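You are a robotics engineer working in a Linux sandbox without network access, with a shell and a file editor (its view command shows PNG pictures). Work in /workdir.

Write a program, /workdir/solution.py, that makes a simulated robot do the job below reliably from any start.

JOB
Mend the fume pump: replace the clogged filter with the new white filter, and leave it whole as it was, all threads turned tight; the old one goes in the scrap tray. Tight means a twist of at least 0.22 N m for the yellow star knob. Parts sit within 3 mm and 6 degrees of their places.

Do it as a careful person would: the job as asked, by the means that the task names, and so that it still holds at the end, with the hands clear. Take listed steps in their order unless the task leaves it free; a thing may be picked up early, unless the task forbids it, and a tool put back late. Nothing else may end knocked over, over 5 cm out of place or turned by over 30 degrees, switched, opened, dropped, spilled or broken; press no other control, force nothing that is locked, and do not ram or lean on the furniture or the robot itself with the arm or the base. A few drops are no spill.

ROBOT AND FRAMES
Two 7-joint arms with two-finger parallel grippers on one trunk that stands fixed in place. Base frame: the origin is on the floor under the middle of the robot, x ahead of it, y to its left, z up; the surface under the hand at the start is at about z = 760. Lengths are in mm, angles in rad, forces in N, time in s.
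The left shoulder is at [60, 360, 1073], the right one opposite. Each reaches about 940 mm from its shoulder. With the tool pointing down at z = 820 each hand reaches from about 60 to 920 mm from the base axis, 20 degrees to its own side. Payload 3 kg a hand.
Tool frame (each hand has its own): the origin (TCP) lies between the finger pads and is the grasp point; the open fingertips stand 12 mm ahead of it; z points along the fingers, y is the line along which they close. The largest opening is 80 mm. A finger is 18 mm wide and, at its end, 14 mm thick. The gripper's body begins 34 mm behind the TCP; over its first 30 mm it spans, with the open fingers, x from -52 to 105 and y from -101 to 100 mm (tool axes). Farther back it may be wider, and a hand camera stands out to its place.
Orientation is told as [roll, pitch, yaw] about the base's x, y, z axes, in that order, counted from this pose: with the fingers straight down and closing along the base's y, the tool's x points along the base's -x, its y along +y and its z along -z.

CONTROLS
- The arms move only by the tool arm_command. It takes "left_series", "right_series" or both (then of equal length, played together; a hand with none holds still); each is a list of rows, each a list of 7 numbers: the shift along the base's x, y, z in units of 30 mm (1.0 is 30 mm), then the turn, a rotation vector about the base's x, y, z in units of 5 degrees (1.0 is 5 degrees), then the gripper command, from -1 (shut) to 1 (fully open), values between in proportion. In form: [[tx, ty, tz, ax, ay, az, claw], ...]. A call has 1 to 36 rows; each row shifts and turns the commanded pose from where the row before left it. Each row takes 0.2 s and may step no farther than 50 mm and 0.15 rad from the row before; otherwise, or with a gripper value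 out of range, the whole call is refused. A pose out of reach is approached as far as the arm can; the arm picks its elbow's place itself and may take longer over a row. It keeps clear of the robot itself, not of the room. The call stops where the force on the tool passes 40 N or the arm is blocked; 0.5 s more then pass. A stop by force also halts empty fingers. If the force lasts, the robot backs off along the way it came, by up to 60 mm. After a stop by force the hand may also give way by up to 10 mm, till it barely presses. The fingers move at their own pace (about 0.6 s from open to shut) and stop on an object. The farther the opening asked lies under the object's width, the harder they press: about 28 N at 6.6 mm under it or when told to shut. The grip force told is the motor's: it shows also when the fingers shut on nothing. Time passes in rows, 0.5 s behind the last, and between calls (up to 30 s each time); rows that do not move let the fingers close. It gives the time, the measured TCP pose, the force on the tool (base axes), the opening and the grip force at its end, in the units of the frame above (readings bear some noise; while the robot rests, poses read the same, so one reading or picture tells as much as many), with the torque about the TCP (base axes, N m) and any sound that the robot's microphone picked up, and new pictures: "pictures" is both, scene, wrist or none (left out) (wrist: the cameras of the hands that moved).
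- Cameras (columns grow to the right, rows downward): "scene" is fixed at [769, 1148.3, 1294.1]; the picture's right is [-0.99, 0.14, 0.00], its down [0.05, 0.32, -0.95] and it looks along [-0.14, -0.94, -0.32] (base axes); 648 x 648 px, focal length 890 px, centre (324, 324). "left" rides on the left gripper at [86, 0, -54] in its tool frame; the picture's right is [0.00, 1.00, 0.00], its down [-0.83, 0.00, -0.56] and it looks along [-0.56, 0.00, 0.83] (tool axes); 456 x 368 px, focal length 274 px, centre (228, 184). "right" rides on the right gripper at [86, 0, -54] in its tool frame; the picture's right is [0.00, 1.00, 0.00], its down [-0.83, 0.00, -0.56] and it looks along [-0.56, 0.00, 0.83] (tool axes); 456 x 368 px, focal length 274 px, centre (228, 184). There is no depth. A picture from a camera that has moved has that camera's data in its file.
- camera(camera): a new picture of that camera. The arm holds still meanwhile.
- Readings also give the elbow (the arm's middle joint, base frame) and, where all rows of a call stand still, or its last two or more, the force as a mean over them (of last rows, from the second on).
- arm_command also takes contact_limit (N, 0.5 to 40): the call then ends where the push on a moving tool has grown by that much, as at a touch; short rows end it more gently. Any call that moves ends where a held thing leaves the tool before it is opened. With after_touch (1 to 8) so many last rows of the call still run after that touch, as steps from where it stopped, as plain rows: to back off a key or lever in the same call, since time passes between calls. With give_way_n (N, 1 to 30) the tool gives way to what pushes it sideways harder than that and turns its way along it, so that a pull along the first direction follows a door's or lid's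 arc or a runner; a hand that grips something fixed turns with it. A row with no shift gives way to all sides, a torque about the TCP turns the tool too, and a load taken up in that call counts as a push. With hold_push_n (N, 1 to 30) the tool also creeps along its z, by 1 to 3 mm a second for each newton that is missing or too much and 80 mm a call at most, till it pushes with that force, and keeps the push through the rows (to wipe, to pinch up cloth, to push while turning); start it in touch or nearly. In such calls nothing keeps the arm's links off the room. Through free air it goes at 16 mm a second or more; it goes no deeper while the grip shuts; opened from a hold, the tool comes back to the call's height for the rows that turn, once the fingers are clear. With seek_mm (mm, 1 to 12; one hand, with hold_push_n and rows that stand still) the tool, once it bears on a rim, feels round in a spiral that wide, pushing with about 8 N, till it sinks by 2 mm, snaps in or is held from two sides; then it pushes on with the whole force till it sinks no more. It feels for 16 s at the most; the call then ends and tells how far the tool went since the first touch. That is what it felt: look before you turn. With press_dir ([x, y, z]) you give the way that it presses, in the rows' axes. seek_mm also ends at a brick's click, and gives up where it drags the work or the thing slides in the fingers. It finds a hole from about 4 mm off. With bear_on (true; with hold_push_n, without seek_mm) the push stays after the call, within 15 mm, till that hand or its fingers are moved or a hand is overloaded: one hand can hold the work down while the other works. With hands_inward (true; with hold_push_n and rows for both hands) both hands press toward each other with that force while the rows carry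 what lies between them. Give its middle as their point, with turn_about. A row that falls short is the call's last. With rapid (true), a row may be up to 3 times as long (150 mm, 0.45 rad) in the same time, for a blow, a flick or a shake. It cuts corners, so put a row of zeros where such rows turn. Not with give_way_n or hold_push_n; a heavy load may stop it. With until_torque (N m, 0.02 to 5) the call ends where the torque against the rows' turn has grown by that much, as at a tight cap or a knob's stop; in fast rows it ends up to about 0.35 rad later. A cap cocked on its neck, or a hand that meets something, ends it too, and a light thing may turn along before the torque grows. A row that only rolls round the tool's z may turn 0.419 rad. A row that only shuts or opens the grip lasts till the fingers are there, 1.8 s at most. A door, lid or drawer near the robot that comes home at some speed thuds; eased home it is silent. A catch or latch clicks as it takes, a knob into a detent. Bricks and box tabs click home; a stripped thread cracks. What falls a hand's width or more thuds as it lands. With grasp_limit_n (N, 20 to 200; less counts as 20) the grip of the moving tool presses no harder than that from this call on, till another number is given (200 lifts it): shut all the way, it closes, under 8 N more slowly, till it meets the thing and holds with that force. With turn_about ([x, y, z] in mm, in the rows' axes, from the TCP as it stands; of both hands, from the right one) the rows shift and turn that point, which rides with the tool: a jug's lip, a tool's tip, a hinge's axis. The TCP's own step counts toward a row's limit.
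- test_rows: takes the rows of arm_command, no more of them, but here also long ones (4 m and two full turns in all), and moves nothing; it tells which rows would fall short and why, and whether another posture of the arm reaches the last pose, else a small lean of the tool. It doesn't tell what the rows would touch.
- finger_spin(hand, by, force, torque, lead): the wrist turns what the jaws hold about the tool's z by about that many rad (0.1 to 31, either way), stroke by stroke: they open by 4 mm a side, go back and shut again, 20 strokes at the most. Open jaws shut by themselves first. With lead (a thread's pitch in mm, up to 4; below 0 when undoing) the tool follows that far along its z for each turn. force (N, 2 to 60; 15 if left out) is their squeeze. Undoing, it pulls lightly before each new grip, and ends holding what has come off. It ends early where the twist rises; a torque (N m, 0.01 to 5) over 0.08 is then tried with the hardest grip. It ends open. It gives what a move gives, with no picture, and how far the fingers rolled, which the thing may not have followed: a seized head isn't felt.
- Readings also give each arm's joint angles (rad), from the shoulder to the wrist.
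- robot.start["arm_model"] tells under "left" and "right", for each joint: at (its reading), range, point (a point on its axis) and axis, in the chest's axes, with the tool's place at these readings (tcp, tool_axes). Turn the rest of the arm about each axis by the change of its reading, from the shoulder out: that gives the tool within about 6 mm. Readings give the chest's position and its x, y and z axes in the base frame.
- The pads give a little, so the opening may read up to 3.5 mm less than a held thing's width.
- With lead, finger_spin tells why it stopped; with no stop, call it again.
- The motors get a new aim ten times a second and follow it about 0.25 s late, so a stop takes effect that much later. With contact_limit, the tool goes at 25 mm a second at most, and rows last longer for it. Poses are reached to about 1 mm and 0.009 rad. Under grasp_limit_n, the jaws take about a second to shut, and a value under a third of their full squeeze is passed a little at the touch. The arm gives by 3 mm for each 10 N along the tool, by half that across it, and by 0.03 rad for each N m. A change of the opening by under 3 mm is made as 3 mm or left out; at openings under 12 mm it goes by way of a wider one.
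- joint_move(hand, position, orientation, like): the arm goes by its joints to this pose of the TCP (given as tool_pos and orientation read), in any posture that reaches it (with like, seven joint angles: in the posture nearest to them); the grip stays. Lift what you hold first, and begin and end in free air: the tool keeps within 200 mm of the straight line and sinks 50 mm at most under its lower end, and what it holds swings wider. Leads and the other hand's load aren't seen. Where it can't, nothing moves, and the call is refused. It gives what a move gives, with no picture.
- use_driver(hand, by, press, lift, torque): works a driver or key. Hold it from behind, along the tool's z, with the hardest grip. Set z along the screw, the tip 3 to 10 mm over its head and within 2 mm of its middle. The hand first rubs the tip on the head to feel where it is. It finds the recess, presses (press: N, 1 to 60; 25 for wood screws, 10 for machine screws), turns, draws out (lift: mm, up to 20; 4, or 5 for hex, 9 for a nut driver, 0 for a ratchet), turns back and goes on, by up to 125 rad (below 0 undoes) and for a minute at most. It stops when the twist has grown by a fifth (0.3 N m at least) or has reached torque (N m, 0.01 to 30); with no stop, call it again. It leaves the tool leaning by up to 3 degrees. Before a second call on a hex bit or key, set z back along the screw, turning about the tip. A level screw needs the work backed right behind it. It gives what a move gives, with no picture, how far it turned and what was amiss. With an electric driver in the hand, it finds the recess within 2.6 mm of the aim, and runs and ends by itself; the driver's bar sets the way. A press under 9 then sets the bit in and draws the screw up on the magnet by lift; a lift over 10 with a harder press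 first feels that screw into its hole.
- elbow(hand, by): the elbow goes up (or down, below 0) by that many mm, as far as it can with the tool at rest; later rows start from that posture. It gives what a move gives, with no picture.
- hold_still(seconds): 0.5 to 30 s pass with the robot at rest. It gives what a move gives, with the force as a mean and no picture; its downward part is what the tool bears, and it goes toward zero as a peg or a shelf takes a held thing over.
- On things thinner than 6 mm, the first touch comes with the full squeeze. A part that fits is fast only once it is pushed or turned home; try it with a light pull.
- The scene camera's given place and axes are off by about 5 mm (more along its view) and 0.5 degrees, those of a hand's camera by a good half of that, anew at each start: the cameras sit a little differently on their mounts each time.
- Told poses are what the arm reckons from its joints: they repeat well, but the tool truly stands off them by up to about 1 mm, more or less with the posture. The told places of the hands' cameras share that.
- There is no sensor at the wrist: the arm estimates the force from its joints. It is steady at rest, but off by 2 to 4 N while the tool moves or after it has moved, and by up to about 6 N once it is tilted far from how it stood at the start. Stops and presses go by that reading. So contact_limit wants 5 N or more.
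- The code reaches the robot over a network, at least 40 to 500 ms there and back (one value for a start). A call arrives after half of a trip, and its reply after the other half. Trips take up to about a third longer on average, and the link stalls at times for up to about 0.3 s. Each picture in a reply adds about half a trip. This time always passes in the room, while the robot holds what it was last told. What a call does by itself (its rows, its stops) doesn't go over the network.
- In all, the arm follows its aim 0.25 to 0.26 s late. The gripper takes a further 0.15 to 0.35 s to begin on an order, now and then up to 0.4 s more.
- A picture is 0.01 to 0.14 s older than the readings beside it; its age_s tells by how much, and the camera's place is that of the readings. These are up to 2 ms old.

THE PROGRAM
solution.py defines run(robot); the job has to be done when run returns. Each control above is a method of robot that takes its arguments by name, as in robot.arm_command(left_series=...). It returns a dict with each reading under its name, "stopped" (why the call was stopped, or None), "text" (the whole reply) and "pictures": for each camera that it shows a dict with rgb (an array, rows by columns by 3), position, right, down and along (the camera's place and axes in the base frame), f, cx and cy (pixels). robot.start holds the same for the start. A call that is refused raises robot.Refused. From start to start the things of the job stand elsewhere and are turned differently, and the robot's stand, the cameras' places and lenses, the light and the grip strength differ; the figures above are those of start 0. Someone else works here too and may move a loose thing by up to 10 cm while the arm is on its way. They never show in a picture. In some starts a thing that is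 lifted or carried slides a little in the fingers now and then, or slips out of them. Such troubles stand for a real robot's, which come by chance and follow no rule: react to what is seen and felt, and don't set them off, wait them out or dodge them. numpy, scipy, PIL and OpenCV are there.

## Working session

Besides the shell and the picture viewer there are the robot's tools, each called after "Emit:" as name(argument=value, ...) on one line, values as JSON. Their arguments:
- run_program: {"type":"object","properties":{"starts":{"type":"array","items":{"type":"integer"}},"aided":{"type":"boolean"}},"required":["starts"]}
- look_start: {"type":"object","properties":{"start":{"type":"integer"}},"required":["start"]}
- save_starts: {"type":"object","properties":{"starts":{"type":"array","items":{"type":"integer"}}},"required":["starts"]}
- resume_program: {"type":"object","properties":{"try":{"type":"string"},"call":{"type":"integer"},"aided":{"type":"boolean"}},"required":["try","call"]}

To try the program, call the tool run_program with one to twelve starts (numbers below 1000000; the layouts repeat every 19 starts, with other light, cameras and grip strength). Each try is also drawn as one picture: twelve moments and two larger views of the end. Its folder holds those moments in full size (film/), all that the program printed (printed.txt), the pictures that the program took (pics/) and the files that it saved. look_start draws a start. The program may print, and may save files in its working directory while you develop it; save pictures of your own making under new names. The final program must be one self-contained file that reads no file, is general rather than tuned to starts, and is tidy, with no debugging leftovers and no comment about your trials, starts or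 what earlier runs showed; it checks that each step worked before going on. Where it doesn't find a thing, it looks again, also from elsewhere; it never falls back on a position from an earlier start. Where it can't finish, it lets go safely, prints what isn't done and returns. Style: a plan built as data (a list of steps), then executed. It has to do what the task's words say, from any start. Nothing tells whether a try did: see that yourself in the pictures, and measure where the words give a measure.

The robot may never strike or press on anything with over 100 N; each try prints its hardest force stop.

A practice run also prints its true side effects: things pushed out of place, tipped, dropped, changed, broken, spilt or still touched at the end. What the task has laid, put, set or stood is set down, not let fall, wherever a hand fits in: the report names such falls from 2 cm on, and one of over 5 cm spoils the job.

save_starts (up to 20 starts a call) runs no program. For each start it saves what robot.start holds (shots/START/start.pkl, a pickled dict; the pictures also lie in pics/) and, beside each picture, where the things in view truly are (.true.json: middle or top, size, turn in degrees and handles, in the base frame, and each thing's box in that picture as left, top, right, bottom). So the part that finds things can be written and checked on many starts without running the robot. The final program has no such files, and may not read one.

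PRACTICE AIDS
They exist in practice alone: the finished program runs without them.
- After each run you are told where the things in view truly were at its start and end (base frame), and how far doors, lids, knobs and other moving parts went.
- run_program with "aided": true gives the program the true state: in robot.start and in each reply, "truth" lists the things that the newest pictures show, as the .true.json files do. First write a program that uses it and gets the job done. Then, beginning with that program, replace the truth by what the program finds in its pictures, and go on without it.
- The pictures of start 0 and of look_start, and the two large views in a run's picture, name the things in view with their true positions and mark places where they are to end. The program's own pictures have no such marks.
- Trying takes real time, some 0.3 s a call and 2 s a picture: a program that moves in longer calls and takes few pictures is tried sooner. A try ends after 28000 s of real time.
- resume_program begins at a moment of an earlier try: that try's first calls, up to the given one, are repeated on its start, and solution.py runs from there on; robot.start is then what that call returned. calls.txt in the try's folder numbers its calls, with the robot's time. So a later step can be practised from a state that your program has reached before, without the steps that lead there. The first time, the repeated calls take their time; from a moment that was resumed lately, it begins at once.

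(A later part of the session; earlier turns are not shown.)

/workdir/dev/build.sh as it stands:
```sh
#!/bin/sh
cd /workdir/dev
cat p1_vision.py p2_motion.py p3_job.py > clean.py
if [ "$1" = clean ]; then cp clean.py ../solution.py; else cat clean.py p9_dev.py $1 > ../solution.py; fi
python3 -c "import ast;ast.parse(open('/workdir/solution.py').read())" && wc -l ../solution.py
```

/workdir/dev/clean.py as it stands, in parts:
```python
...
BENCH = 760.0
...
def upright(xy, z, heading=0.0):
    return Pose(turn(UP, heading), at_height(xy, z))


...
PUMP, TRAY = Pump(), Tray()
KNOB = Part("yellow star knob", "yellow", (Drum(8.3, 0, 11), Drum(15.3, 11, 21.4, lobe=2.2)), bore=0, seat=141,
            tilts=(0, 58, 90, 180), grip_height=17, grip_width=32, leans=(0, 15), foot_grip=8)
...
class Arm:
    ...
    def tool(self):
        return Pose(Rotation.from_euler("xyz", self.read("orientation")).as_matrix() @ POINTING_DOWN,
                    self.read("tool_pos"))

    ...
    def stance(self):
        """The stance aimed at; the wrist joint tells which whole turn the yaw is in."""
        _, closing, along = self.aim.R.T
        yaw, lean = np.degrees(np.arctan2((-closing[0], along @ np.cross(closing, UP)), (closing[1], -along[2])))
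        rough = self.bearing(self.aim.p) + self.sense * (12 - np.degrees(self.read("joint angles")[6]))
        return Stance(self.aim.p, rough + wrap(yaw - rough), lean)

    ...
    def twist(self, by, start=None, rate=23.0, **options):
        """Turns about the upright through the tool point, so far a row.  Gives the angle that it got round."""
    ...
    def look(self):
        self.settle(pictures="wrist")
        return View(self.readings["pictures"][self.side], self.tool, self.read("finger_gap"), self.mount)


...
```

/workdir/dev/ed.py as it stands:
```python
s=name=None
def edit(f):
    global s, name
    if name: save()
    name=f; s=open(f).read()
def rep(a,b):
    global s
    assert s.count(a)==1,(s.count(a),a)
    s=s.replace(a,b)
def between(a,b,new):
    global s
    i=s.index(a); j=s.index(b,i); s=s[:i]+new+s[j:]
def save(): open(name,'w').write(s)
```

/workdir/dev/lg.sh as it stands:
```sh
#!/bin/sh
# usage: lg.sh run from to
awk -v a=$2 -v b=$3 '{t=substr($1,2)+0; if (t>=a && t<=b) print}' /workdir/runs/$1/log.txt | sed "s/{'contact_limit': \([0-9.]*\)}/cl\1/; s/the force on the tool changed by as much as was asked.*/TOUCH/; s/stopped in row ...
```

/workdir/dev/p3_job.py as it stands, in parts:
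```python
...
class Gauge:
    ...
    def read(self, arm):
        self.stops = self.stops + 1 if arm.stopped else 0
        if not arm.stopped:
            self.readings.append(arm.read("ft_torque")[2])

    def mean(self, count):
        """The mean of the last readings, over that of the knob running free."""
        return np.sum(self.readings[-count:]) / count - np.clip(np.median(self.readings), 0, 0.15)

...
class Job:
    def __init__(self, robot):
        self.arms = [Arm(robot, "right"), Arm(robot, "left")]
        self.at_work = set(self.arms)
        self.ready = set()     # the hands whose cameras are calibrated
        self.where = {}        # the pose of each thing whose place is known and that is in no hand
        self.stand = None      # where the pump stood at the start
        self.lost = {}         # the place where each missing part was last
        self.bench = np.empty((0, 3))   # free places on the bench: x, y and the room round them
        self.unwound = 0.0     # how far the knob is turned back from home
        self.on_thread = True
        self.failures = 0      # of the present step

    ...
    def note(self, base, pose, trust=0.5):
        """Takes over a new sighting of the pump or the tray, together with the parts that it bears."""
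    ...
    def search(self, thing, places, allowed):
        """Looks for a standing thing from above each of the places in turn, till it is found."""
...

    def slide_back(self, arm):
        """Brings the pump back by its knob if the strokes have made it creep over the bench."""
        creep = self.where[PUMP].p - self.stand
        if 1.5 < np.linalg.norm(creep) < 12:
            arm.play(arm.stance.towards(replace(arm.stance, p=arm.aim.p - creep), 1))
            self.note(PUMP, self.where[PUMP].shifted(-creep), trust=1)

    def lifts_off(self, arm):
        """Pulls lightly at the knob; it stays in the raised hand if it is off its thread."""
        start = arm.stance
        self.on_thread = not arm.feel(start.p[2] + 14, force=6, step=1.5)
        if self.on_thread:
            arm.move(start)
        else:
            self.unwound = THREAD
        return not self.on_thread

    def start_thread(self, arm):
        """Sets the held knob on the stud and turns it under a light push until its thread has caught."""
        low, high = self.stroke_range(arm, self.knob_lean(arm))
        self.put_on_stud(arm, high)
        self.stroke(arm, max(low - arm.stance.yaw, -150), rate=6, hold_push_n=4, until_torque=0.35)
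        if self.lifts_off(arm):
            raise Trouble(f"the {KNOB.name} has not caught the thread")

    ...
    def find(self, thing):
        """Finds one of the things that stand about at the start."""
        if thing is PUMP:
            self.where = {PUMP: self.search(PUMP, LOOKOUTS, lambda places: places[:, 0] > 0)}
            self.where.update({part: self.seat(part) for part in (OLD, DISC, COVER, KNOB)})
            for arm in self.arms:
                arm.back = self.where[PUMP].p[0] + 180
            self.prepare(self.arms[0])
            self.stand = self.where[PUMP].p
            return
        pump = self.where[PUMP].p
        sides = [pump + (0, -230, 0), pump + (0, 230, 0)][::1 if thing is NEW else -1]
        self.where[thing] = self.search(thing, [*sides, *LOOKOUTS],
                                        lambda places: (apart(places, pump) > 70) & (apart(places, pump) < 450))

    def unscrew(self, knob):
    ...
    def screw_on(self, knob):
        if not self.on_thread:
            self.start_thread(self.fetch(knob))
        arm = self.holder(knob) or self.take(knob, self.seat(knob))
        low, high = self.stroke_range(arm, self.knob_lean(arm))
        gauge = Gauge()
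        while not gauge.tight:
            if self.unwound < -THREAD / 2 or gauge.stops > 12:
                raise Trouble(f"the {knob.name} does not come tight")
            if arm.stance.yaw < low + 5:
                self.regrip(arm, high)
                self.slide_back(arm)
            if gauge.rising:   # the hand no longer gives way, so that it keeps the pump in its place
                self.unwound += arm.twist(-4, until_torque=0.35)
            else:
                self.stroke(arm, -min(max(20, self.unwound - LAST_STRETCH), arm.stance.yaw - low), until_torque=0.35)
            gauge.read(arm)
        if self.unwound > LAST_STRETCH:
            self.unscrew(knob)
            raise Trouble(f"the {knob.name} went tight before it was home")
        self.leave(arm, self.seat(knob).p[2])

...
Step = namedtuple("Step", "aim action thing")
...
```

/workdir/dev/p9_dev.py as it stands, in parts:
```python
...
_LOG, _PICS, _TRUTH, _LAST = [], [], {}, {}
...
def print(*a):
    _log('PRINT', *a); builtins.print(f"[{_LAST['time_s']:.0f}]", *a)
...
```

```bash
cd /workdir/dev; python3 - <<'E'
from ed import *
edit('p3_job.py')
between("    def slide_back(self, arm):","    def lifts_off","")
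rep("                self.slide_back(arm)\n","")
rep("            self.stand = self.where[PUMP].p\n","")
rep("        self.stand = None      # where the pump stood at the start\n","")
save()
E
cat > e12.py <<'E'

# ---- creep experiment
def _where_true(job, tag):
    arm = job.arms[0]; arm.look(); t = _TRUTH.get('clear cover'); p = _TRUTH.get('fume pump')
    builtins.print(tag, t and t['centre'], p and p['yaw'], f"t={_LAST['time_s']:.0f}")
def _exp(job, _):
    v = zlib.crc32(np.asarray(job.arms[0].robot.start['pictures']['right']['rgb']).tobytes()) % 4
    builtins.print('variant', v)
    def stroke(self, arm, by, **options):
        before = arm.tool.p
        options.setdefault('give_way_n', 2)
        if 'hold_push_n' not in options:
            if v == 1: options.update(hold_push_n=8, press_dir=[0, 0, -1])
            if v == 2: options.update(rate=4 if arm.stance.lean > 2 else 12)
            if v == 3: options.update(give_way_n=1)
        turned = arm.twist(by, **options)
        self.unwound += turned
        if abs(turned) > 100:
            self.note(PUMP, upright((before + arm.tool.p) / 2, BENCH, self.where[PUMP].heading))
    Job.stroke = stroke
    job.unscrew(KNOB); _where_true(job, 'off')
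    job.start_thread(job.arms[0]); job.screw_on(KNOB); _where_true(job, 'on')
PLAN = [PLAN[0], Step('exp', _exp, None)]
TRIES = 1
E
./build.sh e12.py; grep -n "slide_back\|self.stand\b" clean.py
```

```text
1562 ../solution.py
```

Emit:
run_program(starts=[503,522,541,560,579,598,617,636,655,674,693,712], aided=true)

```text
start 503: the program ran to its end; ended at 238 s after 83 calls; force stops 0; side effects: none; picture: runs/028_start503/film.png
truly, at the start (base frame, mm): white filter middle [784.0, -102.0, 782.0], turned -153.0 degrees; clamp disc middle [785.0, 20.0, 877.0], turned -90.0 degrees; clear cover middle [785.0, 20.0, 861.0], turned -90.0 degrees; yellow star knob middle [785.0, 20.0, 912.0], turned -90.0 degrees; clogged filter middle [785.0, 20.0, 848.0], turned -90.0 degrees; scrap tray top [815.0, 265.0, 762.0], turned -90.0 degrees
truly, at the end (base frame, mm): white filter middle [784.0, -102.0, 782.0], turned -153.0 degrees; clamp disc middle [780.0, -1.0, 877.0], turned -88.0 degrees; clear cover middle [780.0, -1.0, 861.0], turned -88.0 degrees; yellow star knob middle [781.0, -1.0, 917.0], turned 134.0 degrees; clogged filter middle [780.0, -1.0, 848.0], turned -87.0 degrees; scrap tray top [815.0, 265.0, 762.0], turned -90.0 degrees
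truly, parts that move: cell tester button slides from 0 (shut) to 7 (open) mm: -0 at the start, -0 to -0 on the way, -0 at the end
variant 1
[234] Trouble with the step 'exp': the fingers did not get hold of the yellow star knob.
[238] Not done: exp.

start 522: the program ran to its end; ended at 528 s after 219 calls; force stops 0; side effects: none; picture: runs/028_start522/film.png
truly, at the start (base frame, mm): white filter middle [784.0, -102.0, 782.0], turned -153.0 degrees; clamp disc middle [785.0, 20.0, 877.0], turned -90.0 degrees; clear cover middle [785.0, 20.0, 861.0], turned -90.0 degrees; yellow star knob middle [785.0, 20.0, 912.0], turned -90.0 degrees; clogged filter middle [785.0, 20.0, 848.0], turned -90.0 degrees; scrap tray top [815.0, 265.0, 762.0], turned -90.0 degrees; fume pump middle [785.0, 57.0, 836.0], turned -90.0 degrees; scrap tray middle [815.0, 265.0, 770.0], turned -90.0 degrees; hex key middle [915.0, -140.0, 762.0], turned -85.0 degrees
truly, at the end (base frame, mm): white filter middle [784.0, -102.0, 782.0], turned -153.0 degrees; clamp disc middle [786.0, 16.0, 877.0], turned -96.0 degrees; clear cover middle [786.0, 16.0, 860.0], turned -97.0 degrees; yellow star knob middle [786.0, 16.0, 912.0], turned -31.0 degrees; clogged filter middle [786.0, 16.0, 848.0], turned -96.0 degrees; scrap tray top [815.0, 265.0, 762.0], turned -90.0 degrees
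truly, parts that move: cell tester button slides from 0 (shut) to 7 (open) mm: -0 at the start, -0 to -0 on the way, -0 at the end
variant 3
off [785.0, 18.0, 861.0] -90.0 t=253
on [786.0, 16.0, 860.0] -96.0 t=524
[528] The pump is mended.

start 541: the program ran to its end; ended at 618 s after 214 calls; force stops 0; side effects: none; picture: runs/028_start541/film.png
truly, at the start (base frame, mm): white filter middle [784.0, -101.0, 782.0], turned -153.0 degrees; clamp disc middle [785.0, 20.0, 877.0], turned -90.0 degrees; clear cover middle [785.0, 20.0, 861.0], turned -90.0 degrees; yellow star knob middle [785.0, 20.0, 912.0], turned -90.0 degrees; clogged filter middle [785.0, 20.0, 848.0], turned -90.0 degrees; scrap tray top [815.0, 265.0, 762.0], turned -90.0 degrees; scrap tray middle [815.0, 265.0, 770.0], turned -90.0 degrees; fume pump middle [785.0, 57.0, 836.0], turned -90.0 degrees
truly, at the end (base frame, mm): white filter middle [784.0, -101.0, 782.0], turned -153.0 degrees; clamp disc middle [786.0, 15.0, 877.0], turned -94.0 degrees; clear cover middle [786.0, 15.0, 860.0], turned -95.0 degrees; yellow star knob middle [787.0, 16.0, 912.0], turned -27.0 degrees; clogged filter middle [786.0, 15.0, 848.0], turned -94.0 degrees; scrap tray top [815.0, 265.0, 762.0], turned -90.0 degrees
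truly, parts that move: cell tester button slides from 0 (shut) to 7 (open) mm: -0 at the start, -0 to -0 on the way, -0 at the end
variant 2
off [786.0, 18.0, 861.0] -90.0 t=304
on [786.0, 15.0, 860.0] -94.0 t=613
[618] The pump is mended.

start 560: the program ran to its end; ended at 601 s after 221 calls; force stops 0; side effects: none; picture: runs/028_start560/film.png
truly, at the start (base frame, mm): white filter middle [784.0, -102.0, 782.0], turned -153.0 degrees; clamp disc middle [785.0, 20.0, 877.0], turned -90.0 degrees; clear cover middle [785.0, 20.0, 861.0], turned -90.0 degrees; yellow star knob middle [785.0, 20.0, 912.0], turned -90.0 degrees; clogged filter middle [785.0, 20.0, 848.0], turned -90.0 degrees; scrap tray top [815.0, 265.0, 762.0], turned -90.0 degrees; scrap tray middle [815.0, 265.0, 770.0], turned -90.0 degrees; fume pump middle [785.0, 57.0, 836.0], turned -90.0 degrees
truly, at the end (base frame, mm): white filter middle [784.0, -102.0, 782.0], turned -153.0 degrees; clamp disc middle [786.0, 18.0, 877.0], turned -97.0 degrees; clear cover middle [786.0, 18.0, 860.0], turned -98.0 degrees; yellow star knob middle [787.0, 19.0, 912.0], turned -45.0 degrees; clogged filter middle [786.0, 18.0, 848.0], turned -97.0 degrees; scrap tray top [815.0, 265.0, 762.0], turned -90.0 degrees
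truly, parts that move: cell tester button slides from 0 (shut) to 7 (open) mm: -0 at the start, -0 to -0 on the way, -0 at the end
variant 3
off [785.0, 19.0, 861.0] -90.0 t=279
on [786.0, 18.0, 860.0] -97.0 t=595
[600] The pump is mended.

start 579: the program ran to its end; ended at 520 s after 216 calls; force stops 0; side effects: none; picture: runs/028_start579/film.png
truly, at the start (base frame, mm): white filter middle [784.0, -102.0, 782.0], turned -153.0 degrees; clamp disc middle [785.0, 20.0, 877.0], turned -90.0 degrees; clear cover middle [785.0, 20.0, 861.0], turned -90.0 degrees; yellow star knob middle [785.0, 20.0, 912.0], turned -90.0 degrees; clogged filter middle [785.0, 20.0, 848.0], turned -90.0 degrees; scrap tray top [815.0, 265.0, 762.0], turned -90.0 degrees; fume pump middle [785.0, 57.0, 836.0], turned -90.0 degrees; hex key middle [915.0, -140.0, 762.0], turned -85.0 degrees; scrap tray middle [815.0, 265.0, 770.0], turned -90.0 degrees; marker pen middle [915.0, -300.0, 769.0], turned -94.0 degrees
truly, at the end (base frame, mm): white filter middle [784.0, -102.0, 782.0], turned -153.0 degrees; clamp disc middle [785.0, 16.0, 877.0], turned -93.0 degrees; clear cover middle [785.0, 16.0, 860.0], turned -94.0 degrees; yellow star knob middle [786.0, 17.0, 912.0], turned -100.0 degrees; clogged filter middle [785.0, 16.0, 848.0], turned -93.0 degrees; scrap tray top [815.0, 265.0, 762.0], turned -90.0 degrees
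truly, parts that move: cell tester button slides from 0 (shut) to 7 (open) mm: -0 at the start, -0 to -0 on the way, -0 at the end
variant 0
off [785.0, 18.0, 861.0] -90.0 t=247
on [785.0, 16.0, 860.0] -92.0 t=515
[520] The pump is mended.

start 598: the program ran to its end; ended at 680 s after 219 calls; force stops 0; side effects: none; picture: runs/028_start598/film.png
truly, at the start (base frame, mm): white filter middle [784.0, -102.0, 782.0], turned -153.0 degrees; clamp disc middle [785.0, 20.0, 877.0], turned -90.0 degrees; clear cover middle [785.0, 20.0, 861.0], turned -90.0 degrees; yellow star knob middle [785.0, 20.0, 912.0], turned -90.0 degrees; clogged filter middle [785.0, 20.0, 848.0], turned -90.0 degrees; scrap tray top [815.0, 265.0, 762.0], turned -90.0 degrees
truly, at the end (base frame, mm): white filter middle [784.0, -102.0, 782.0], turned -153.0 degrees; clamp disc middle [787.0, 18.0, 877.0], turned -133.0 degrees; clear cover middle [786.0, 18.0, 860.0], turned -134.0 degrees; yellow star knob middle [787.0, 18.0, 912.0], turned -149.0 degrees; clogged filter middle [786.0, 18.0, 848.0], turned -133.0 degrees; scrap tray top [815.0, 265.0, 762.0], turned -90.0 degrees
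truly, parts that move: cell tester button slides from 0 (shut) to 7 (open) mm: -0 at the start, -0 to -0 on the way, -0 at the end
variant 2
off [787.0, 17.0, 861.0] -89.0 t=322
on [786.0, 18.0, 860.0] -133.0 t=676
[680] The pump is mended.

start 617: the program ran to its end; ended at 666 s after 233 calls; force stops 0; side effects: none; picture: runs/028_start617/film.png
truly, at the start (base frame, mm): white filter middle [784.0, -102.0, 782.0], turned -153.0 degrees; clamp disc middle [785.0, 20.0, 877.0], turned -90.0 degrees; clear cover middle [785.0, 20.0, 861.0], turned -90.0 degrees; yellow star knob middle [785.0, 20.0, 912.0], turned -90.0 degrees; clogged filter middle [785.0, 20.0, 848.0], turned -90.0 degrees; scrap tray top [815.0, 265.0, 762.0], turned -90.0 degrees; scrap tray middle [815.0, 265.0, 770.0], turned -90.0 degrees; fume pump middle [785.0, 57.0, 836.0], turned -90.0 degrees
truly, at the end (base frame, mm): white filter middle [784.0, -102.0, 782.0], turned -153.0 degrees; clamp disc middle [785.0, 17.0, 877.0], turned -117.0 degrees; clear cover middle [785.0, 17.0, 860.0], turned -118.0 degrees; yellow star knob middle [785.0, 18.0, 912.0], turned -66.0 degrees; clogged filter middle [785.0, 17.0, 848.0], turned -117.0 degrees; scrap tray top [815.0, 265.0, 762.0], turned -90.0 degrees
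truly, parts that move: cell tester button slides from 0 (shut) to 7 (open) mm: -0 at the start, -0 to -0 on the way, -0 at the end
variant 2
off [785.0, 18.0, 861.0] -90.0 t=310
on [785.0, 17.0, 860.0] -117.0 t=662
[666] The pump is mended.

start 636: the program ran to its end; ended at 637 s after 221 calls; force stops 0; side effects: none; picture: runs/028_start636/film.png
truly, at the start (base frame, mm): white filter middle [784.0, -102.0, 782.0], turned -153.0 degrees; clamp disc middle [785.0, 20.0, 877.0], turned -90.0 degrees; clear cover middle [785.0, 20.0, 861.0], turned -90.0 degrees; yellow star knob middle [785.0, 20.0, 912.0], turned -90.0 degrees; clogged filter middle [785.0, 20.0, 848.0], turned -90.0 degrees; scrap tray top [815.0, 265.0, 762.0], turned -90.0 degrees
truly, at the end (base frame, mm): white filter middle [784.0, -102.0, 782.0], turned -153.0 degrees; clamp disc middle [787.0, 15.0, 877.0], turned -98.0 degrees; clear cover middle [787.0, 15.0, 860.0], turned -99.0 degrees; yellow star knob middle [787.0, 15.0, 912.0], turned -96.0 degrees; clogged filter middle [787.0, 14.0, 848.0], turned -98.0 degrees; scrap tray top [815.0, 265.0, 762.0], turned -90.0 degrees
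truly, parts that move: cell tester button slides from 0 (shut) to 7 (open) mm: -0 at the start, -0 to -0 on the way, -0 at the end
variant 2
off [787.0, 16.0, 861.0] -89.0 t=302
on [787.0, 15.0, 860.0] -97.0 t=633
[637] The pump is mended.

start 655: the program ran to its end; ended at 650 s after 223 calls; force stops 0; side effects: none; picture: runs/028_start655/film.png
truly, at the start (base frame, mm): white filter middle [784.0, -102.0, 782.0], turned -153.0 degrees; clamp disc middle [785.0, 20.0, 877.0], turned -90.0 degrees; clear cover middle [785.0, 20.0, 861.0], turned -90.0 degrees; yellow star knob middle [785.0, 20.0, 912.0], turned -90.0 degrees; clogged filter middle [785.0, 20.0, 848.0], turned -90.0 degrees; scrap tray top [815.0, 265.0, 762.0], turned -90.0 degrees; scrap tray middle [815.0, 265.0, 770.0], turned -90.0 degrees
truly, at the end (base frame, mm): white filter middle [784.0, -102.0, 782.0], turned -153.0 degrees; clamp disc middle [786.0, 13.0, 877.0], turned -95.0 degrees; clear cover middle [786.0, 12.0, 860.0], turned -96.0 degrees; yellow star knob middle [787.0, 13.0, 912.0], turned -35.0 degrees; clogged filter middle [786.0, 13.0, 848.0], turned -95.0 degrees; scrap tray top [815.0, 265.0, 762.0], turned -90.0 degrees
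truly, parts that move: cell tester button slides from 0 (shut) to 7 (open) mm: -0 at the start, -0 to -0 on the way, -0 at the end
variant 2
off [786.0, 14.0, 861.0] -90.0 t=310
on [786.0, 12.0, 860.0] -95.0 t=645
[650] The pump is mended.

start 674: the program ran to its end; ended at 515 s after 217 calls; force stops 0; side effects: none; picture: runs/028_start674/film.png
truly, at the start (base frame, mm): white filter middle [784.0, -102.0, 782.0], turned -153.0 degrees; clamp disc middle [785.0, 20.0, 877.0], turned -90.0 degrees; clear cover middle [785.0, 20.0, 861.0], turned -90.0 degrees; yellow star knob middle [785.0, 20.0, 912.0], turned -90.0 degrees; clogged filter middle [785.0, 20.0, 848.0], turned -90.0 degrees; scrap tray top [815.0, 265.0, 762.0], turned -90.0 degrees
truly, at the end (base frame, mm): white filter middle [784.0, -102.0, 782.0], turned -153.0 degrees; clamp disc middle [786.0, 15.0, 877.0], turned -95.0 degrees; clear cover middle [786.0, 15.0, 860.0], turned -95.0 degrees; yellow star knob middle [787.0, 14.0, 912.0], turned -81.0 degrees; clogged filter middle [786.0, 14.0, 848.0], turned -94.0 degrees; scrap tray top [815.0, 265.0, 762.0], turned -90.0 degrees
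truly, parts that move: cell tester button slides from 0 (shut) to 7 (open) mm: -0 at the start, -0 to -0 on the way, -0 at the end
variant 0
off [785.0, 18.0, 861.0] -90.0 t=248
on [786.0, 15.0, 860.0] -94.0 t=511
[515] The pump is mended.

start 693: the program ran to its end; ended at 584 s after 222 calls; force stops 0; side effects: none; picture: runs/028_start693/film.png
truly, at the start (base frame, mm): white filter middle [784.0, -102.0, 782.0], turned -153.0 degrees; clamp disc middle [785.0, 20.0, 877.0], turned -90.0 degrees; clear cover middle [785.0, 20.0, 861.0], turned -90.0 degrees; yellow star knob middle [785.0, 20.0, 912.0], turned -90.0 degrees; clogged filter middle [785.0, 20.0, 848.0], turned -90.0 degrees; scrap tray top [815.0, 265.0, 762.0], turned -90.0 degrees; scrap tray middle [815.0, 265.0, 770.0], turned -90.0 degrees
truly, at the end (base frame, mm): white filter middle [784.0, -102.0, 782.0], turned -153.0 degrees; clamp disc middle [786.0, 17.0, 877.0], turned -92.0 degrees; clear cover middle [786.0, 17.0, 860.0], turned -93.0 degrees; yellow star knob middle [786.0, 17.0, 912.0], turned -26.0 degrees; clogged filter middle [786.0, 17.0, 848.0], turned -92.0 degrees; scrap tray top [815.0, 265.0, 762.0], turned -90.0 degrees
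truly, parts that move: cell tester button slides from 0 (shut) to 7 (open) mm: -0 at the start, -0 to -0 on the way, -0 at the end
variant 0
off [785.0, 18.0, 861.0] -90.0 t=278
on [786.0, 17.0, 860.0] -92.0 t=579
[584] The pump is mended.

start 712: the program ran to its end; ended at 509 s after 213 calls; force stops 0; side effects: none; picture: runs/028_start712/film.png
truly, at the start (base frame, mm): white filter middle [784.0, -101.0, 782.0], turned -153.0 degrees; clamp disc middle [785.0, 20.0, 877.0], turned -90.0 degrees; clear cover middle [785.0, 20.0, 861.0], turned -90.0 degrees; yellow star knob middle [785.0, 20.0, 912.0], turned -90.0 degrees; clogged filter middle [785.0, 20.0, 848.0], turned -90.0 degrees; scrap tray top [815.0, 265.0, 762.0], turned -90.0 degrees; fume pump middle [785.0, 57.0, 836.0], turned -90.0 degrees; scrap tray middle [815.0, 265.0, 770.0], turned -90.0 degrees
truly, at the end (base frame, mm): white filter middle [784.0, -101.0, 782.0], turned -153.0 degrees; clamp disc middle [786.0, 16.0, 877.0], turned -101.0 degrees; clear cover middle [786.0, 16.0, 860.0], turned -101.0 degrees; clogged filter middle [786.0, 16.0, 848.0], turned -101.0 degrees; scrap tray top [815.0, 265.0, 762.0], turned -90.0 degrees
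truly, parts that move: cell tester button slides from 0 (shut) to 7 (open) mm: -0 at the start, -0 to -0 on the way, -0 at the end
variant 3
off [786.0, 19.0, 861.0] -90.0 t=245
on [786.0, 16.0, 860.0] -101.0 t=504
[509] The pump is mended.
```

```bash
cd /workdir/dev; for r in 598:620 617:615; do echo $r; ./lg.sh 028_start${r%:*} ${r#*:} 840 200 | sed 's/J \[[^]]*\]//; s/give_way_n/gw/; s/until_torque/ut/' | cut -c1-130 | tail -42; done
```

```text
598:620
[621.9 #188] r 1 [789.7,15.5,919.2] [ 0. -15.1 87.4] F [1.9,0.8,1.0] T -0.04 gap 31.1  e[0.9 0.1 0.8] 
[624.0 #189] r 6 {'ut': 0.35,'gw': 2} [789.8,15.6,919.1] [ 0.1 -15.1 67.5] F [-0.2,-0.5,2.3] T -0.11 gap 31.1  
[626.0 #190] r 6 {'ut': 0.35,'gw': 2} [789.8,15.7,919.1] [ 0.1 -15.2 47.2] F [-2.5,2.7,3.0] T -0.15 gap 31.1  
[628.4 #191] r 6 {'ut': 0.35,'gw': 2} [789.8,15.7,918.9] [ 0.2 -15.2 27.5] F [0.1,1.8,4.0] T -0.05 gap 31.1  
[630.5 #192] r 6 {'ut': 0.35,'gw': 2} [789.8,15.7,918.8] [ 0.2 -15.1 7.3] F [-1.4,0.5,1.6] T -0.06 gap 31.1  
[633.0 #193] r 6 {'ut': 0.35,'gw': 2} [789.7,15.6,918.7] [ 0.2 -15.1 -12.4] F [-4.9,-2.5,2.8] T -0.04 gap 31.1  
[635.1 #194] r 6 {'ut': 0.35,'gw': 2} [789.9,15.5,918.7] [ 0. -15. -32.4] F [-5.3,-2.6,1.4] T 0.1 gap 31.1  
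[637.0 #195] r 1 [789.4,15.0,918.3] [ 0.1 -15.1 -32.5] F [-2.0,-1.1,2.1] T -0.06 gap 47.7  e[-0.5 -0.5 -0.4] 
[641.4 #196] r 17 [788.9,15.1,918.4] [ -0.4 -15.1 87.5] F [-0.6,-0.4,2.1] T -0.08 gap 47.7  e[-0.3 -0.8 0.3] 
[643.0 #197] r 1 [789.4,15.1,918.3] [ -0.3 -15.1 87.3] F [3.2,1.1,1.8] T -0.06 gap 31.1  e[ 0.4 -0.4 0. ] 
[645.9 #198] r 6 {'ut': 0.35,'gw': 2} [789.5,15.2,918.3] [ -0.4 -15.2 67.9] F [0.4,0.3,2.8] T 0.06 gap 31.1  
[647.9 #199] r 6 {'ut': 0.35,'gw': 2} [789.6,15.3,918.2] [ -0.3 -15.2 48.3] F [-8.2,-2.2,2.7] T 0.37 gap 31.1  
[649.2 #200] r 2 {'ut': 0.35} [789.7,15.2,918.2] [ -0.3 -15.2 44.3] F [-7.0,-2.0,3.1] T -0.03 gap 31.1  
[650.4 #201] r 2 {'ut': 0.35} [790.0,15.0,918.2] [ -0.2 -15.2 40.1] F [-1.7,1.6,2.2] T 0.26 gap 31.1  
[652.2 #202] r 2 {'ut': 0.35} [790.1,15.2,918.2] [ -0.2 -15.3 36.8] F [-1.5,-3.0,2.0] T -0.31 gap 31.1  row2 TORQUE
[653.5 #203] r 2 {'ut': 0.35} [789.5,15.3,918.1] [ -0.2 -15.2 33.5] F [-3.7,1.5,2.0] T 0.06 gap 31.1  
[654.7 #204] r 2 {'ut': 0.35} [790.3,15.3,918.0] [ 0.1 -15.2 29.2] F [-5.9,-0.3,3.6] T 0.19 gap 31.1  
[656.0 #205] r 2 {'ut': 0.35} [789.9,15.2,918.0] [ 0.1 -15.2 25.6] F [-1.0,-2.5,1.7] T -0.26 gap 31.1  
[658.4 #206] r 6 {'ut': 0.35,'gw': 2} [788.8,15.1,917.9] [ 0.3 -15.2 5.4] F [-4.9,2.6,0.5] T 0.01 gap 31.1  
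[660.4 #207] r 6 {'ut': 0.35,'gw': 2} [789.3,14.6,918.0] [ 0.7 -14.4 -14.6] F [-4.0,0.7,0.9] T -0.1 gap 31.1  
[661.6 #208] r 6 {'ut': 0.35,'gw': 2} [789.1,14.4,918.0] [ 0.7 -14.4 -14.9] F [-6.8,-2.9,2.9] T -0.42 gap 31.1  row2 TORQUE
[663.0 #209] r 2 {'ut': 0.35} [789.0,14.5,918.0] [ 0.7 -14.5 -15.1] F [-3.5,-5.0,2.7] T -0.15 gap 31.1  row2 TORQUE
[664.4 #210] r 2 {'ut': 0.35} [789.1,15.4,917.8] [ 0.4 -14.7 -18.2] F [1.2,6.6,3.3] T 0.24 gap 31.1  
[665.6 #211] r 2 {'ut': 0.35} [788.7,16.4,918.2] [ 0.2 -14.5 -21.6] F [-2.7,5.1,3.5] T 0.18 gap 31.1  
[667.0 #212] r 2 {'ut': 0.35} [788.4,16.6,918.0] [ 0.1 -14.7 -22.5] F [-6.8,-1.2,3.0] T -0.39 gap 31.1  row2 TORQUE
[668.3 #213] r 2 {'ut': 0.35} [787.8,17.9,917.7] [ 0.2 -14.6 -25.7] F [-6.6,-1.6,4.9] T 0.32 gap 31.1  
[669.7 #214] r 2 {'ut': 0.35} [788.0,18.8,917.8] [ 0.2 -14.6 -29.3] F [-7.0,2.1,2.6] T 0.77 gap 31.1  
[672.0 #215] r 1 [787.7,18.0,917.8] [ 0.1 -14.6 -29.8] F [-0.8,0.6,1.6] T -0.05 gap 48.1  e[-0.3 -0. -0. ] 
[673.2 #216] r 2 [788.4,16.6,962.7] [ -0.4 -14.5 -30.1] F [-0.8,-1.0,0.6] T -0.16 gap 48.1  e[ 0.5 -1.4 -0.1] 
[674.2 #217] pic 9 right [788.5,16.4,963.2] gap 48.1
[674.2 #217] seek_near fume pump None r=0.00 (0.0s) TRUE [812.0,45.0,836.0] yaw -133.0 tilt 0
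[674.2 #217] seek_near knob [786.6 18.7 911.7] head 30 tilt 0.0 r=0.67 (0.2s) TRUE [787.0,18.0,912.0] yaw -149.0 tilt 0
[675.7 #218] pic 10 right [788.5,16.4,963.2] gap 48.1
[680.0 #219] r 16 [429.8,-479.5,1089.3] [ 0.1 -0.4 0. ] F [-1.1,-0.9,1.4] T -0.08 gap 48.1  e[-0.2 0.5 -0.7] 
[680.0 #219] PRINT The pump is mended.
617:615
[616.5 #201] r 6 {'ut': 0.35,'gw': 2} [786.1,16.6,918.6] [ -0.2 -15.1 67.3] F [-0.4,-0.4,-0.1] T -0.17 gap 31.0  
[618.4 #202] r 6 {'ut': 0.35,'gw': 2} [786.1,16.7,918.5] [ -0.2 -15.1 47.3] F [-1.9,-0.3,1.0] T -0.01 gap 31.0  
[620.2 #203] r 6 {'ut': 0.35,'gw': 2} [785.9,16.8,918.2] [ 0. -15.2 27.4] F [-0.4,0.2,1.4] T 0.02 gap 31.0  
[622.1 #204] r 6 {'ut': 0.35,'gw': 2} [785.9,16.9,918.2] [ -0.1 -15.2 7.4] F [-1.4,-0.6,0.8] T -0.08 gap 31.0  
[623.9 #205] r 6 {'ut': 0.35,'gw': 2} [785.9,17.0,918.1] [ -0.1 -15.2 -12.4] F [1.1,0.3,1.8] T -0.04 gap 31.0  
[625.8 #206] r 6 {'ut': 0.35,'gw': 2} [786.0,17.0,918.1] [ -0.2 -15.1 -32.3] F [-0.6,-0.5,1.2] T -0.02 gap 31.0  
[627.0 #207] r 1 [786.4,16.9,919.2] [ -0.2 -15.1 -32.8] F [0.3,-0.1,1.2] T -0.13 gap 48.0  e[ 0.4 -0.1 1.1] 
[631.0 #208] r 17 [785.6,16.3,919.0] [ 0.1 -14.7 87.9] F [0.5,-0.1,0.1] T -0.08 gap 48.0  e[-0.3 -0.8 0.9] 
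[632.8 #209] r 1 [786.1,16.3,917.8] [ 0.1 -14.7 87.7] F [3.2,0.7,0.1] T -0.11 gap 31.0  e[ 0.4 -0.4 -0.8] 
[635.0 #210] r 6 {'ut': 0.35,'gw': 2} [786.0,16.4,917.8] [ 0.3 -14.9 67.8] F [-0.4,0.5,0.6] T 0.13 gap 31.0  
[636.9 #211] r 6 {'ut': 0.35,'gw': 2} [785.8,16.5,917.8] [ 0.2 -14.9 48. ] F [0.3,1.7,0.0] T 0.41 gap 31.0  
[638.0 #212] r 2 {'ut': 0.35} [785.8,16.4,917.8] [ 0. -15. 44.2] F [2.3,1.4,-0.1] T 0.33 gap 31.0  
[639.2 #213] r 2 {'ut': 0.35} [785.9,16.2,917.8] [ -0.2 -15. 40. ] F [-5.1,-3.3,0.3] T 0.17 gap 31.0  
[641.1 #214] r 2 {'ut': 0.35} [786.2,16.4,917.8] [ -0.2 -15.1 36.2] F [2.0,1.6,0.4] T -0.17 gap 31.0  row2 TORQUE
[642.2 #215] r 2 {'ut': 0.35} [786.3,16.7,917.8] [ -0.2 -15.1 32.6] F [-2.2,-3.8,0.0] T 0.22 gap 31.0  
[643.3 #216] r 2 {'ut': 0.35} [787.0,16.0,917.7] [ -0.2 -15.2 31.8] F [0.5,-1.5,0.4] T -0.45 gap 31.0  row2 TORQUE
[644.3 #217] r 2 {'ut': 0.35} [786.8,16.0,917.7] [ -0.2 -15.2 29. ] F [-2.6,-4.2,0.9] T 0.23 gap 31.0  
[645.6 #218] r 2 {'ut': 0.35} [786.5,16.0,917.7] [ -0.1 -15.2 24.4] F [1.8,-0.6,-0.7] T -0.15 gap 31.0  
[646.8 #219] r 6 {'ut': 0.35,'gw': 2} [786.5,16.3,917.7] [ 0.1 -15.1 22.3] F [3.3,4.3,0.1] T -0.15 gap 31.0  row3 TORQUE
[647.8 #220] r 2 {'ut': 0.35} [785.8,16.5,917.7] [ 0. -15.1 19.6] F [-4.1,0.7,0.9] T 0.09 gap 31.0  
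[649.0 #221] r 6 {'ut': 0.35,'gw': 2} [785.9,16.6,917.6] [ -0.1 -15.1 17.2] F [-2.3,-2.5,1.7] T -0.58 gap 31.0  row3 TORQUE
[650.1 #222] r 2 {'ut': 0.35} [785.4,16.7,917.6] [ -0.1 -15.1 15. ] F [-0.8,2.3,1.6] T 0.21 gap 31.0  
[651.3 #223] r 2 {'ut': 0.35} [785.6,16.8,917.5] [ -0.2 -15.2 11.6] F [-2.4,-2.4,4.3] T -0.6 gap 31.0  row2 TORQUE
[652.5 #224] r 2 {'ut': 0.35} [785.4,16.8,917.4] [ -0.3 -15.2 9. ] F [-2.7,-5.2,1.7] T 0.24 gap 31.0  
[653.6 #225] r 2 {'ut': 0.35} [784.5,17.0,917.5] [ -0.2 -15.2 4.7] F [-5.7,-5.4,2.4] T 0.44 gap 31.0  
[654.7 #226] r 2 {'ut': 0.35} [784.4,17.4,917.4] [ -0.1 -15.1 1. ] F [-6.4,-4.6,4.3] T 0.35 gap 31.0  
[655.7 #227] r 2 {'ut': 0.35} [784.3,17.5,917.2] [ 0. -15.2 -3. ] F [-3.6,0.2,1.2] T 0.21 gap 31.0  
[656.8 #228] r 2 {'ut': 0.35} [785.0,18.3,917.3] [ 0. -15.1 -7.2] F [-8.0,-2.8,4.8] T 0.56 gap 31.0  
[658.4 #229] r 1 [785.0,18.0,917.3] [ 0.2 -15.1 -7.4] F [0.3,0.1,1.2] T 0.01 gap 48.0  e[ 0.2 0.2 -0. ] 
[659.5 #230] r 2 [785.4,16.6,962.3] [ 0.2 -15.1 -7.8] F [-0.6,-1.0,0.6] T -0.06 gap 48.0  e[ 0.5 -1.3 -0. ] 
[660.3 #231] pic 10 right [785.5,16.6,962.4] gap 48.0
[660.3 #231] seek_near fume pump None r=0.00 (0.0s) TRUE [801.0,51.0,836.0] yaw -117.0 tilt 0
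[660.3 #231] seek_near knob [783.9 18. 911.7] head 53 tilt 0.0 r=0.79 (0.3s) TRUE [785.0,18.0,912.0] yaw -66.0 tilt 0
[661.6 #232] pic 11 right [785.4,16.6,962.3] gap 48.0
[665.6 #233] r 16 [430.0,-478.7,1090.7] [ 0. -0.2 0. ] F [1.5,0.1,0.9] T -0.06 gap 48.0  e[0. 1.3 0.7] 
[665.6 #233] PRINT The pump is mended.
```

```bash
cd /workdir/dev; cat > tight.py <<'E'
import re,sys,glob,numpy as np
for pre in sys.argv[1:]:
  for d in sorted(glob.glob(f'/workdir/runs/{pre}*')):
    try: L=open(d+'/log.txt').read().split('\n')
    except: continue
    rows=[];head=None
    for l in L:
        m=re.search(r"\] +([rl]) (\d+) (\{.*until_torque.*\}) \[[^\]]*\] \[ *([-\d.]+) +([-\d.]+) +([-\d.]+) *\] F .* T ([-\d.]+) gap [\d.]+ J \[[^\]]*\] *(.*)",l)
        if m: rows.append((float(m[7]),'give' in m[3],'torque grew' in m[8],float(m[6]),float(m[5])))
        m=re.search(r"seek_near fume pump (None|\[[^\]]*\] head ([-\d]+)).*r=([\d.]+)",l)
        if m: head=(m[2],m[3])
    if not rows: continue
    T=np.array([r[0] for r in rows]); 
    # last run of rows: from the first non-give row within the last 25
    k=next((i for i in range(max(len(rows)-22,0),len(rows)) if not rows[i][1] and T[i:].mean()>np.median(T)+0.1),len(rows)-1)
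    s=' '.join(('g' if g else '')+(f'({t:.2f})' if st else f'{t:.2f}').replace('0.','.') for t,g,st,_,_ in rows[k-2:])
    n=int(d.split('start')[1])
    print(d[-12:-9],n,f'L{n%19} ln{-rows[-1][4]:.0f} free {np.median(T):.2f}/{T[:k-2].std():.2f} head {head[0]}/{head[1]} |',s)
E
python3 tight.py 023 024 025 026 027 028 | cut -c1-170
```

```text
023 300 L15 ln-0 free -0.01/0.10 head 2/0.30 | g.03 g.21 -.04 g-.10 g.01 g.10 g-.09 g-.05 g.02 g-.03 g-.05 g.11 g.11 g-.03 g-.02 g.04 g(.29) -.05 g.53 (.11) .50 .45 .85
023 301 L16 ln-0 free -0.03/0.10 head -1/0.74 | .16 .10 .00 g.06 g-.17 g-.28 g-.03 g-.05 g-.03 g-.14 g.07 g-.04 g-.08 g-.07 g-.16 g-.02 g(.05) .34 .30 .12 .40 .47 .53 .59
023 302 L17 ln-0 free -0.09/0.09 head -1/0.75 | g.08 g.49 .37 .57 .79
023 303 L18 ln0 free 0.13/0.08 head -2/0.73 | g.20 g.30 .22 .13 g.18 g(.06) .24 g(-.22) .71 .76
023 304 L0 ln-0 free -0.10/0.07 head -5/0.67 | g.03 g(-.12) -.12 g-.13 g-.18 g-.16 g-.12 g-.04 g-.10 g-.05 g(-.08) -.21 g.01 g-.03 g.22 .28 .20 .22 .33 .29 (-.46) .59 .45
023 305 L1 ln-0 free 0.09/0.10 head -2/0.76 | g.01 g.23 .21 .02 g-.06 g.09 g-.01 g.07 g-.10 g-.10 g.09 g.30 .14 .12 g.28 .38 .37 .30 .42 .17 .34 .55 .60 .62
023 306 L2 ln-0 free 0.08/0.09 head -1/0.68 | g-.02 g.23 .18 .14 g.03 g-.06 g-.04 g.10 g.03 g-.23 g.15 g.08 g-.06 g.08 g.31 .44 .36 .48 .31 .63 .56
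023 307 L3 ln-0 free -0.02/0.06 head -2/0.70 | g-.03 g(-.23) .07 g.43 (-.07) .52 .49 .63
023 308 L4 ln0 free 0.15/0.08 head -1/0.66 | g-.04 g(.01) .09 g.20 g.01 g.10 g.12 g.09 g.34 .25 .29 .25 .20 g.28 .12 g.25 g.36 .75 .71
023 309 L5 ln-0 free -0.06/0.08 head -2/0.73 | g-.19 g(-.05) -.16 g-.17 g-.19 g(.01) .01 g-.22 g-.06 g-.12 g(-.27) .32 .27 .23 .43 .39 .50
023 310 L6 ln-0 free 0.02/0.07 head -0/0.71 | .20 .07 -.05 g-.08 g.00 g.01 g-.02 g(.19) .10 g-.01 g.10 g.15 .24 .24 -.01 (.01) .09 g.18 .40 .39 .23 .22 .58 .52
023 311 L7 ln0 free 0.16/0.06 head -1/0.73 | g.20 g(.06) .24 g.42 .46 .36 .31 .46 .65 .73
024 312 L8 ln-0 free 0.09/0.10 head -9/0.76 | g-.07 g(-.04) .14 g(-.04) .19 .15 .20 .21 .13 .28 .27 .37 .34 .46 .55 .43 .55
024 314 L10 ln-0 free 0.01/0.08 head -1/0.68 | g-.04 g(-.11) -.11 g-.01 g-.02 g-.14 g.02 g-.01 g-.09 g.09 g(.01) .00 g.21 .13 .23 .06 .16 .32 .47 .62 .50
024 315 L11 ln0 free 0.11/0.08 head -2/0.73 | g.17 g(-.09) .43 .24 .37 .29 .70 .61
024 316 L12 ln-0 free -0.02/0.04 head -1/0.75 | g.04 g.31 .45 .44 .48
024 317 L13 ln-0 free -0.07/0.09 head -1/0.69 | g.00 g.14 .23 .16 .26 .28 .25 (-.07) .43 .42 .46
024 318 L14 ln0 free 0.06/0.09 head -1/0.75 | g.01 g.26 .12 .20 (-.05) .19 .19 .14 .27 .10 .35 .31 .36 .38 .52 .54
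024 319 L15 ln-0 free 0.01/0.07 head -1/0.74 | g.01 g.16 .00 g.25 (-.25) .42 .58 .76
024 320 L16 ln-0 free -0.08/0.07 head -0/0.70 | -.11 g(-.09) -.15 g(.02) -.05 g-.04 g-.19 g-.16 g-.07 g-.10 g-.06 g-.16 g.05 g-.02 g(-.16) .02 g.08 g.78 .77
024 321 L17 ln-0 free 0.05/0.09 head -1/0.76 | g.09 g.15 .13 .07 g.03 g.07 g-.12 g(.16) .05 g.14 g-.17 g-.05 g.15 g.05 g.11 g(.26) .05 g.37 .33 .56 .82
024 322 L18 ln-0 free -0.07/0.06 head -1/0.70 | g.06 g.32 .29 .40 .47 .36 .49
024 323 L0 ln0 free -0.08/0.10 head -1/0.73 | g-.08 g(-.08) -.05 g-.37 g.03 g-.11 g-.09 g-.09 g-.11 g(.02) .05 g.13 g.15 .42 (-.28) .55 .58
025 324 L1 ln-0 free 0.01/0.07 head -1/0.64 | g.07 g.42 .37 .18 .52 .57
025 325 L2 ln-0 free 0.28/0.09 head -1/0.71 | .26 .32 .33 .40 .36 .19 .27 g.32 (.05) .44 .48 .46 .51 .48 .68
025 326 L3 ln-0 free 0.05/0.08 head -3/0.72 | g-.05 g.17 .07 g.17 .06 g.02 g-.09 g.10 g.09 g.50 (.01) .11 .42 .29 .44 .58
025 327 L4 ln-0 free 0.02/0.13 head -1/0.73 | g.10 g(-.02) -.05 g-.12 g-.05 g(.06) -.03 g-.12 g-.10 g.21 .22 .24 .02 .35 .30 .56 .44
025 328 L5 ln-0 free -0.08/0.05 head -3/0.74 | g.00 g.39 -.05 .39 .24 .42 .53
025 329 L6 ln-0 free -0.04/0.09 head -4/0.73 | g-.03 g(-.27) (.01) -.10 g.16 -.04 g-.19 g.06 g.00 g-.02 g-.16 g.05 g-.07 g-.08 g-.19 g-.05 g-.08 g.14 (.03) .11 g.40 .06 .
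025 330 L7 ln-0 free 0.01/0.07 head -1/0.72 | g-.07 g(-.05) .13 g.10 g.56 .51 .75
025 331 L8 ln-0 free 0.15/0.09 head -4/0.75 | g.15 g.35 .19 g.42 .27 .27 .39 .33 (.05) .50 .40 .26 .49 .73 (.05) (-.22) .78
025 332 L9 ln15 free 0.01/0.08 head -4/0.71 | g.01 g.28 .22 .14 .18 .40 .25 .25 .46 .58 .19 .60
025 333 L10 ln-0 free -0.08/0.09 head -1/0.73 | g-.06 g(-.02) -.04 g.14 .09 g(-.59) .48 (-.33) .68
025 351 L9 ln15 free -0.02/0.07 head -2/0.72 | g-.05 g.17 .20 .20 (-.18) .48 (-.32) .46 (-.43) .50
025 370 L9 ln15 free -0.12/0.11 head -3/0.66 | g-.08 g(-.40) .07 g.30 .44 (-.12) (-.60) .65
026 334 L11 ln-0 free -0.04/0.10 head -0/0.74 | g.45 (-.51) .57 (-.43) .60
026 335 L12 ln-0 free -0.04/0.08 head -0/0.74 | g-.04 g(-.08) -.13 g-.05 g.02 g-.05 g-.01 g.12 g.73 .56
026 336 L13 ln0 free 0.06/0.08 head -2/0.74 | g.15 g(-.09) (-.04) .44 .17 .79 .71
026 337 L14 ln-0 free -0.05/0.06 head -0/0.73 | g-.05 g(.02) -.07 g-.09 g-.10 g-.10 g-.09 g-.15 g-.05 g.00 g-.08 g-.01 g-.02 g-.03 g.05 g-.02 g.34 .39 (.12) .60 .45
026 338 L15 ln-0 free 0.15/0.07 head -1/0.74 | g.24 g.26 .39 .21 .32 .31 (.20) .39 .43 .65 .58
026 339 L16 ln0 free -0.07/0.07 head -3/0.74 | g-.02 g(-.15) .23 .16 .15 .09 .31 .14 .21 .39 (-.37) .57 .44
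026 340 L17 ln-0 free 0.00/0.09 head -1/0.73 | g-.12 g(.00) .00 g-.11 g-.07 g.10 g-.04 g-.04 g.10 g.04 g.16 .35 .27 .29 .34 .63
026 341 L18 ln-0 free -0.01/0.06 head -0/0.73 | g.04 g(.02) .08 g-.14 g-.16 g-.06 g-.10 g.12 g.09 g(.10) .01 g.09 g.49 .47 .56
026 352 L10 ln-0 free 0.12/0.06 head -2/0.75 | g.19 g(.06) .17 g.36 .62 .59 .81
026 389 L9 ln15 free 0.03/0.07 head -3/0.70 | g.08 g.14 .05 g.11 g-.01 g.04 g.18 .21 .18 (-.25) .11 .25 .24 .18 (-.18) .46 .49 .64
026 408 L9 ln15 free 0.04/0.13 head 0/0.73 | (-.28) (-.22) (-.37) (-.20) .60 .70
026 427 L9 ln15 free 0.08/0.12 head -0/0.70 | g(-.02) (-.28) (-.21) (-.32) (.12) .38 .60 .68
027 342 L0 ln0 free 0.06/0.09 head -1/0.75 | g.01 g(.12) .08 g-.08 g.07 g.01 g-.02 g.06 g.10 g.14 g.42 .37 (-.24) (-.19) .48 .32 .43 .69
027 343 L1 ln-0 free 0.02/0.07 head -3/0.73 | g-.11 g.19 -.13 g.06 g.11 g.02 g.08 g-.07 g.04 g.24 .26 .19 .24 .44 (-.36) .80
027 344 L2 ln-0 free 0.06/0.09 head -1/0.73 | g.10 g(.03) .06 g.29 .21 .05 .20 .06 g-.03 g.19 (.06) .20 .08 g.55 (.06) .68
027 345 L3 ln0 free 0.09/0.07 head -0/0.76 | g.11 g(.12) .02 g.13 g.00 g(.13) .07 g.11 g.15 g-.05 g.29 .12 g(.20) .70 .61
027 346 L4 ln-0 free 0.12/0.08 head -1/0.74 | g.13 g(-.01) .01 g.04 g(-.07) .05 g.06 g.14 g.23 .20 .20 g.12 g.21 g.15 g.12 g.15 g.60 .61 .14 .65 .72
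027 347 L5 ln0 free -0.01/0.11 head -1/0.74 | g-.04 g.19 .00 g.25 .02 (-.06) -.08 g-.05 g.24 .23 .05 .11 g(-.01) .07 g.03 g.35 .80
027 348 L6 ln-0 free 0.11/0.05 head -1/0.73 | g.18 g.37 .33 .49 .47 .48 .74
027 349 L7 ln-0 free -0.05/0.07 head 0/0.75 | g-.06 g.15 .24 .26 .25 .30 .48 .43 .48
027 350 L8 ln-0 free -0.10/0.07 head -2/0.71 | g-.07 g(-.31) (-.39) .28 .26 (-.25) (-.29) .42 .10 .55 .53
027 446 L9 ln15 free 0.06/0.09 head -4/0.19 | g.13 g.36 .47 (-.35) (-.34) (.44) .07 .31 (-.16) (-.35) .34 .17 (.09) .12 .89 (.04) .91
027 465 L9 ln15 free 0.11/0.14 head -2/0.73 | (-.26) (-.36) (-.28) .81 .52
027 484 L9 ln15 free 0.07/0.06 head 1/0.34 | g.19 g.60 .38 .55 .73
028 522 L9 ln15 free -0.01/0.10 head -0/0.26 | g.00 g(.09) .04 g-.09 g-.10 g-.11 g-.05 g-.02 g.00 g-.10 g.00 g-.01 g.16 .26 .19 .24 .28 .26 .17 .39 .29 .23 (-.37) .65
028 541 L9 ln15 free 0.00/0.08 head -4/0.69 | g.03 g.20 .18 .26 .15 .16 .32 .29 .28 .63 .44
028 560 L9 ln16 free 0.14/0.07 head 1/0.25 | g.15 g.27 .35 .27 .35 .19 .42 .21 .34 .40 .36 .57 .64 .45 .58
028 579 L9 ln15 free 0.10/0.08 head -2/0.76 | g.06 g.47 .71 .57
028 598 L9 ln15 free -0.04/0.11 head None/0.00 | g-.10 g(-.42) (-.15) .24 .18 (-.39) .32 .77
028 617 L9 ln15 free -0.01/0.13 head None/0.00 | -.15 g(-.15) .09 g(-.58) .21 (-.60) .24 .44 .35 .21 .56
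028 636 L9 ln15 free 0.01/0.06 head -1/0.22 | g.14 .14 .04 g-.02 g.01 g.08 g-.03 g.03 g-.04 g.10 g.14 .10 g.31 .30 .28 .36 .26 .44 .17 (-.09) .34 .17 .21 .69
028 655 L9 ln15 free 0.07/0.10 head -5/0.67 | (.13) (-.37) (-.07) (-.40) .47 .41 .74
028 674 L9 ln15 free 0.23/0.07 head -4/0.67 | g.26 g.28 (.18) .31 .15 g.34 .20 g.28 .43 .37 .51 .53 (-.24) .65 .66
028 693 L9 ln15 free 0.04/0.08 head -1/0.70 | g.03 g.20 -.01 g.03 g.03 g.08 g.04 g.40 .36 .30 .27 .37 .24 .49 .17 (-.11) (-.11) (-.32) (-.16) .76
028 712 L9 ln15 free -0.06/0.07 head -1/0.20 | g-.01 g.29 .30 .27 -.01 .30 (-.46) .50 .41 .08 .59
```

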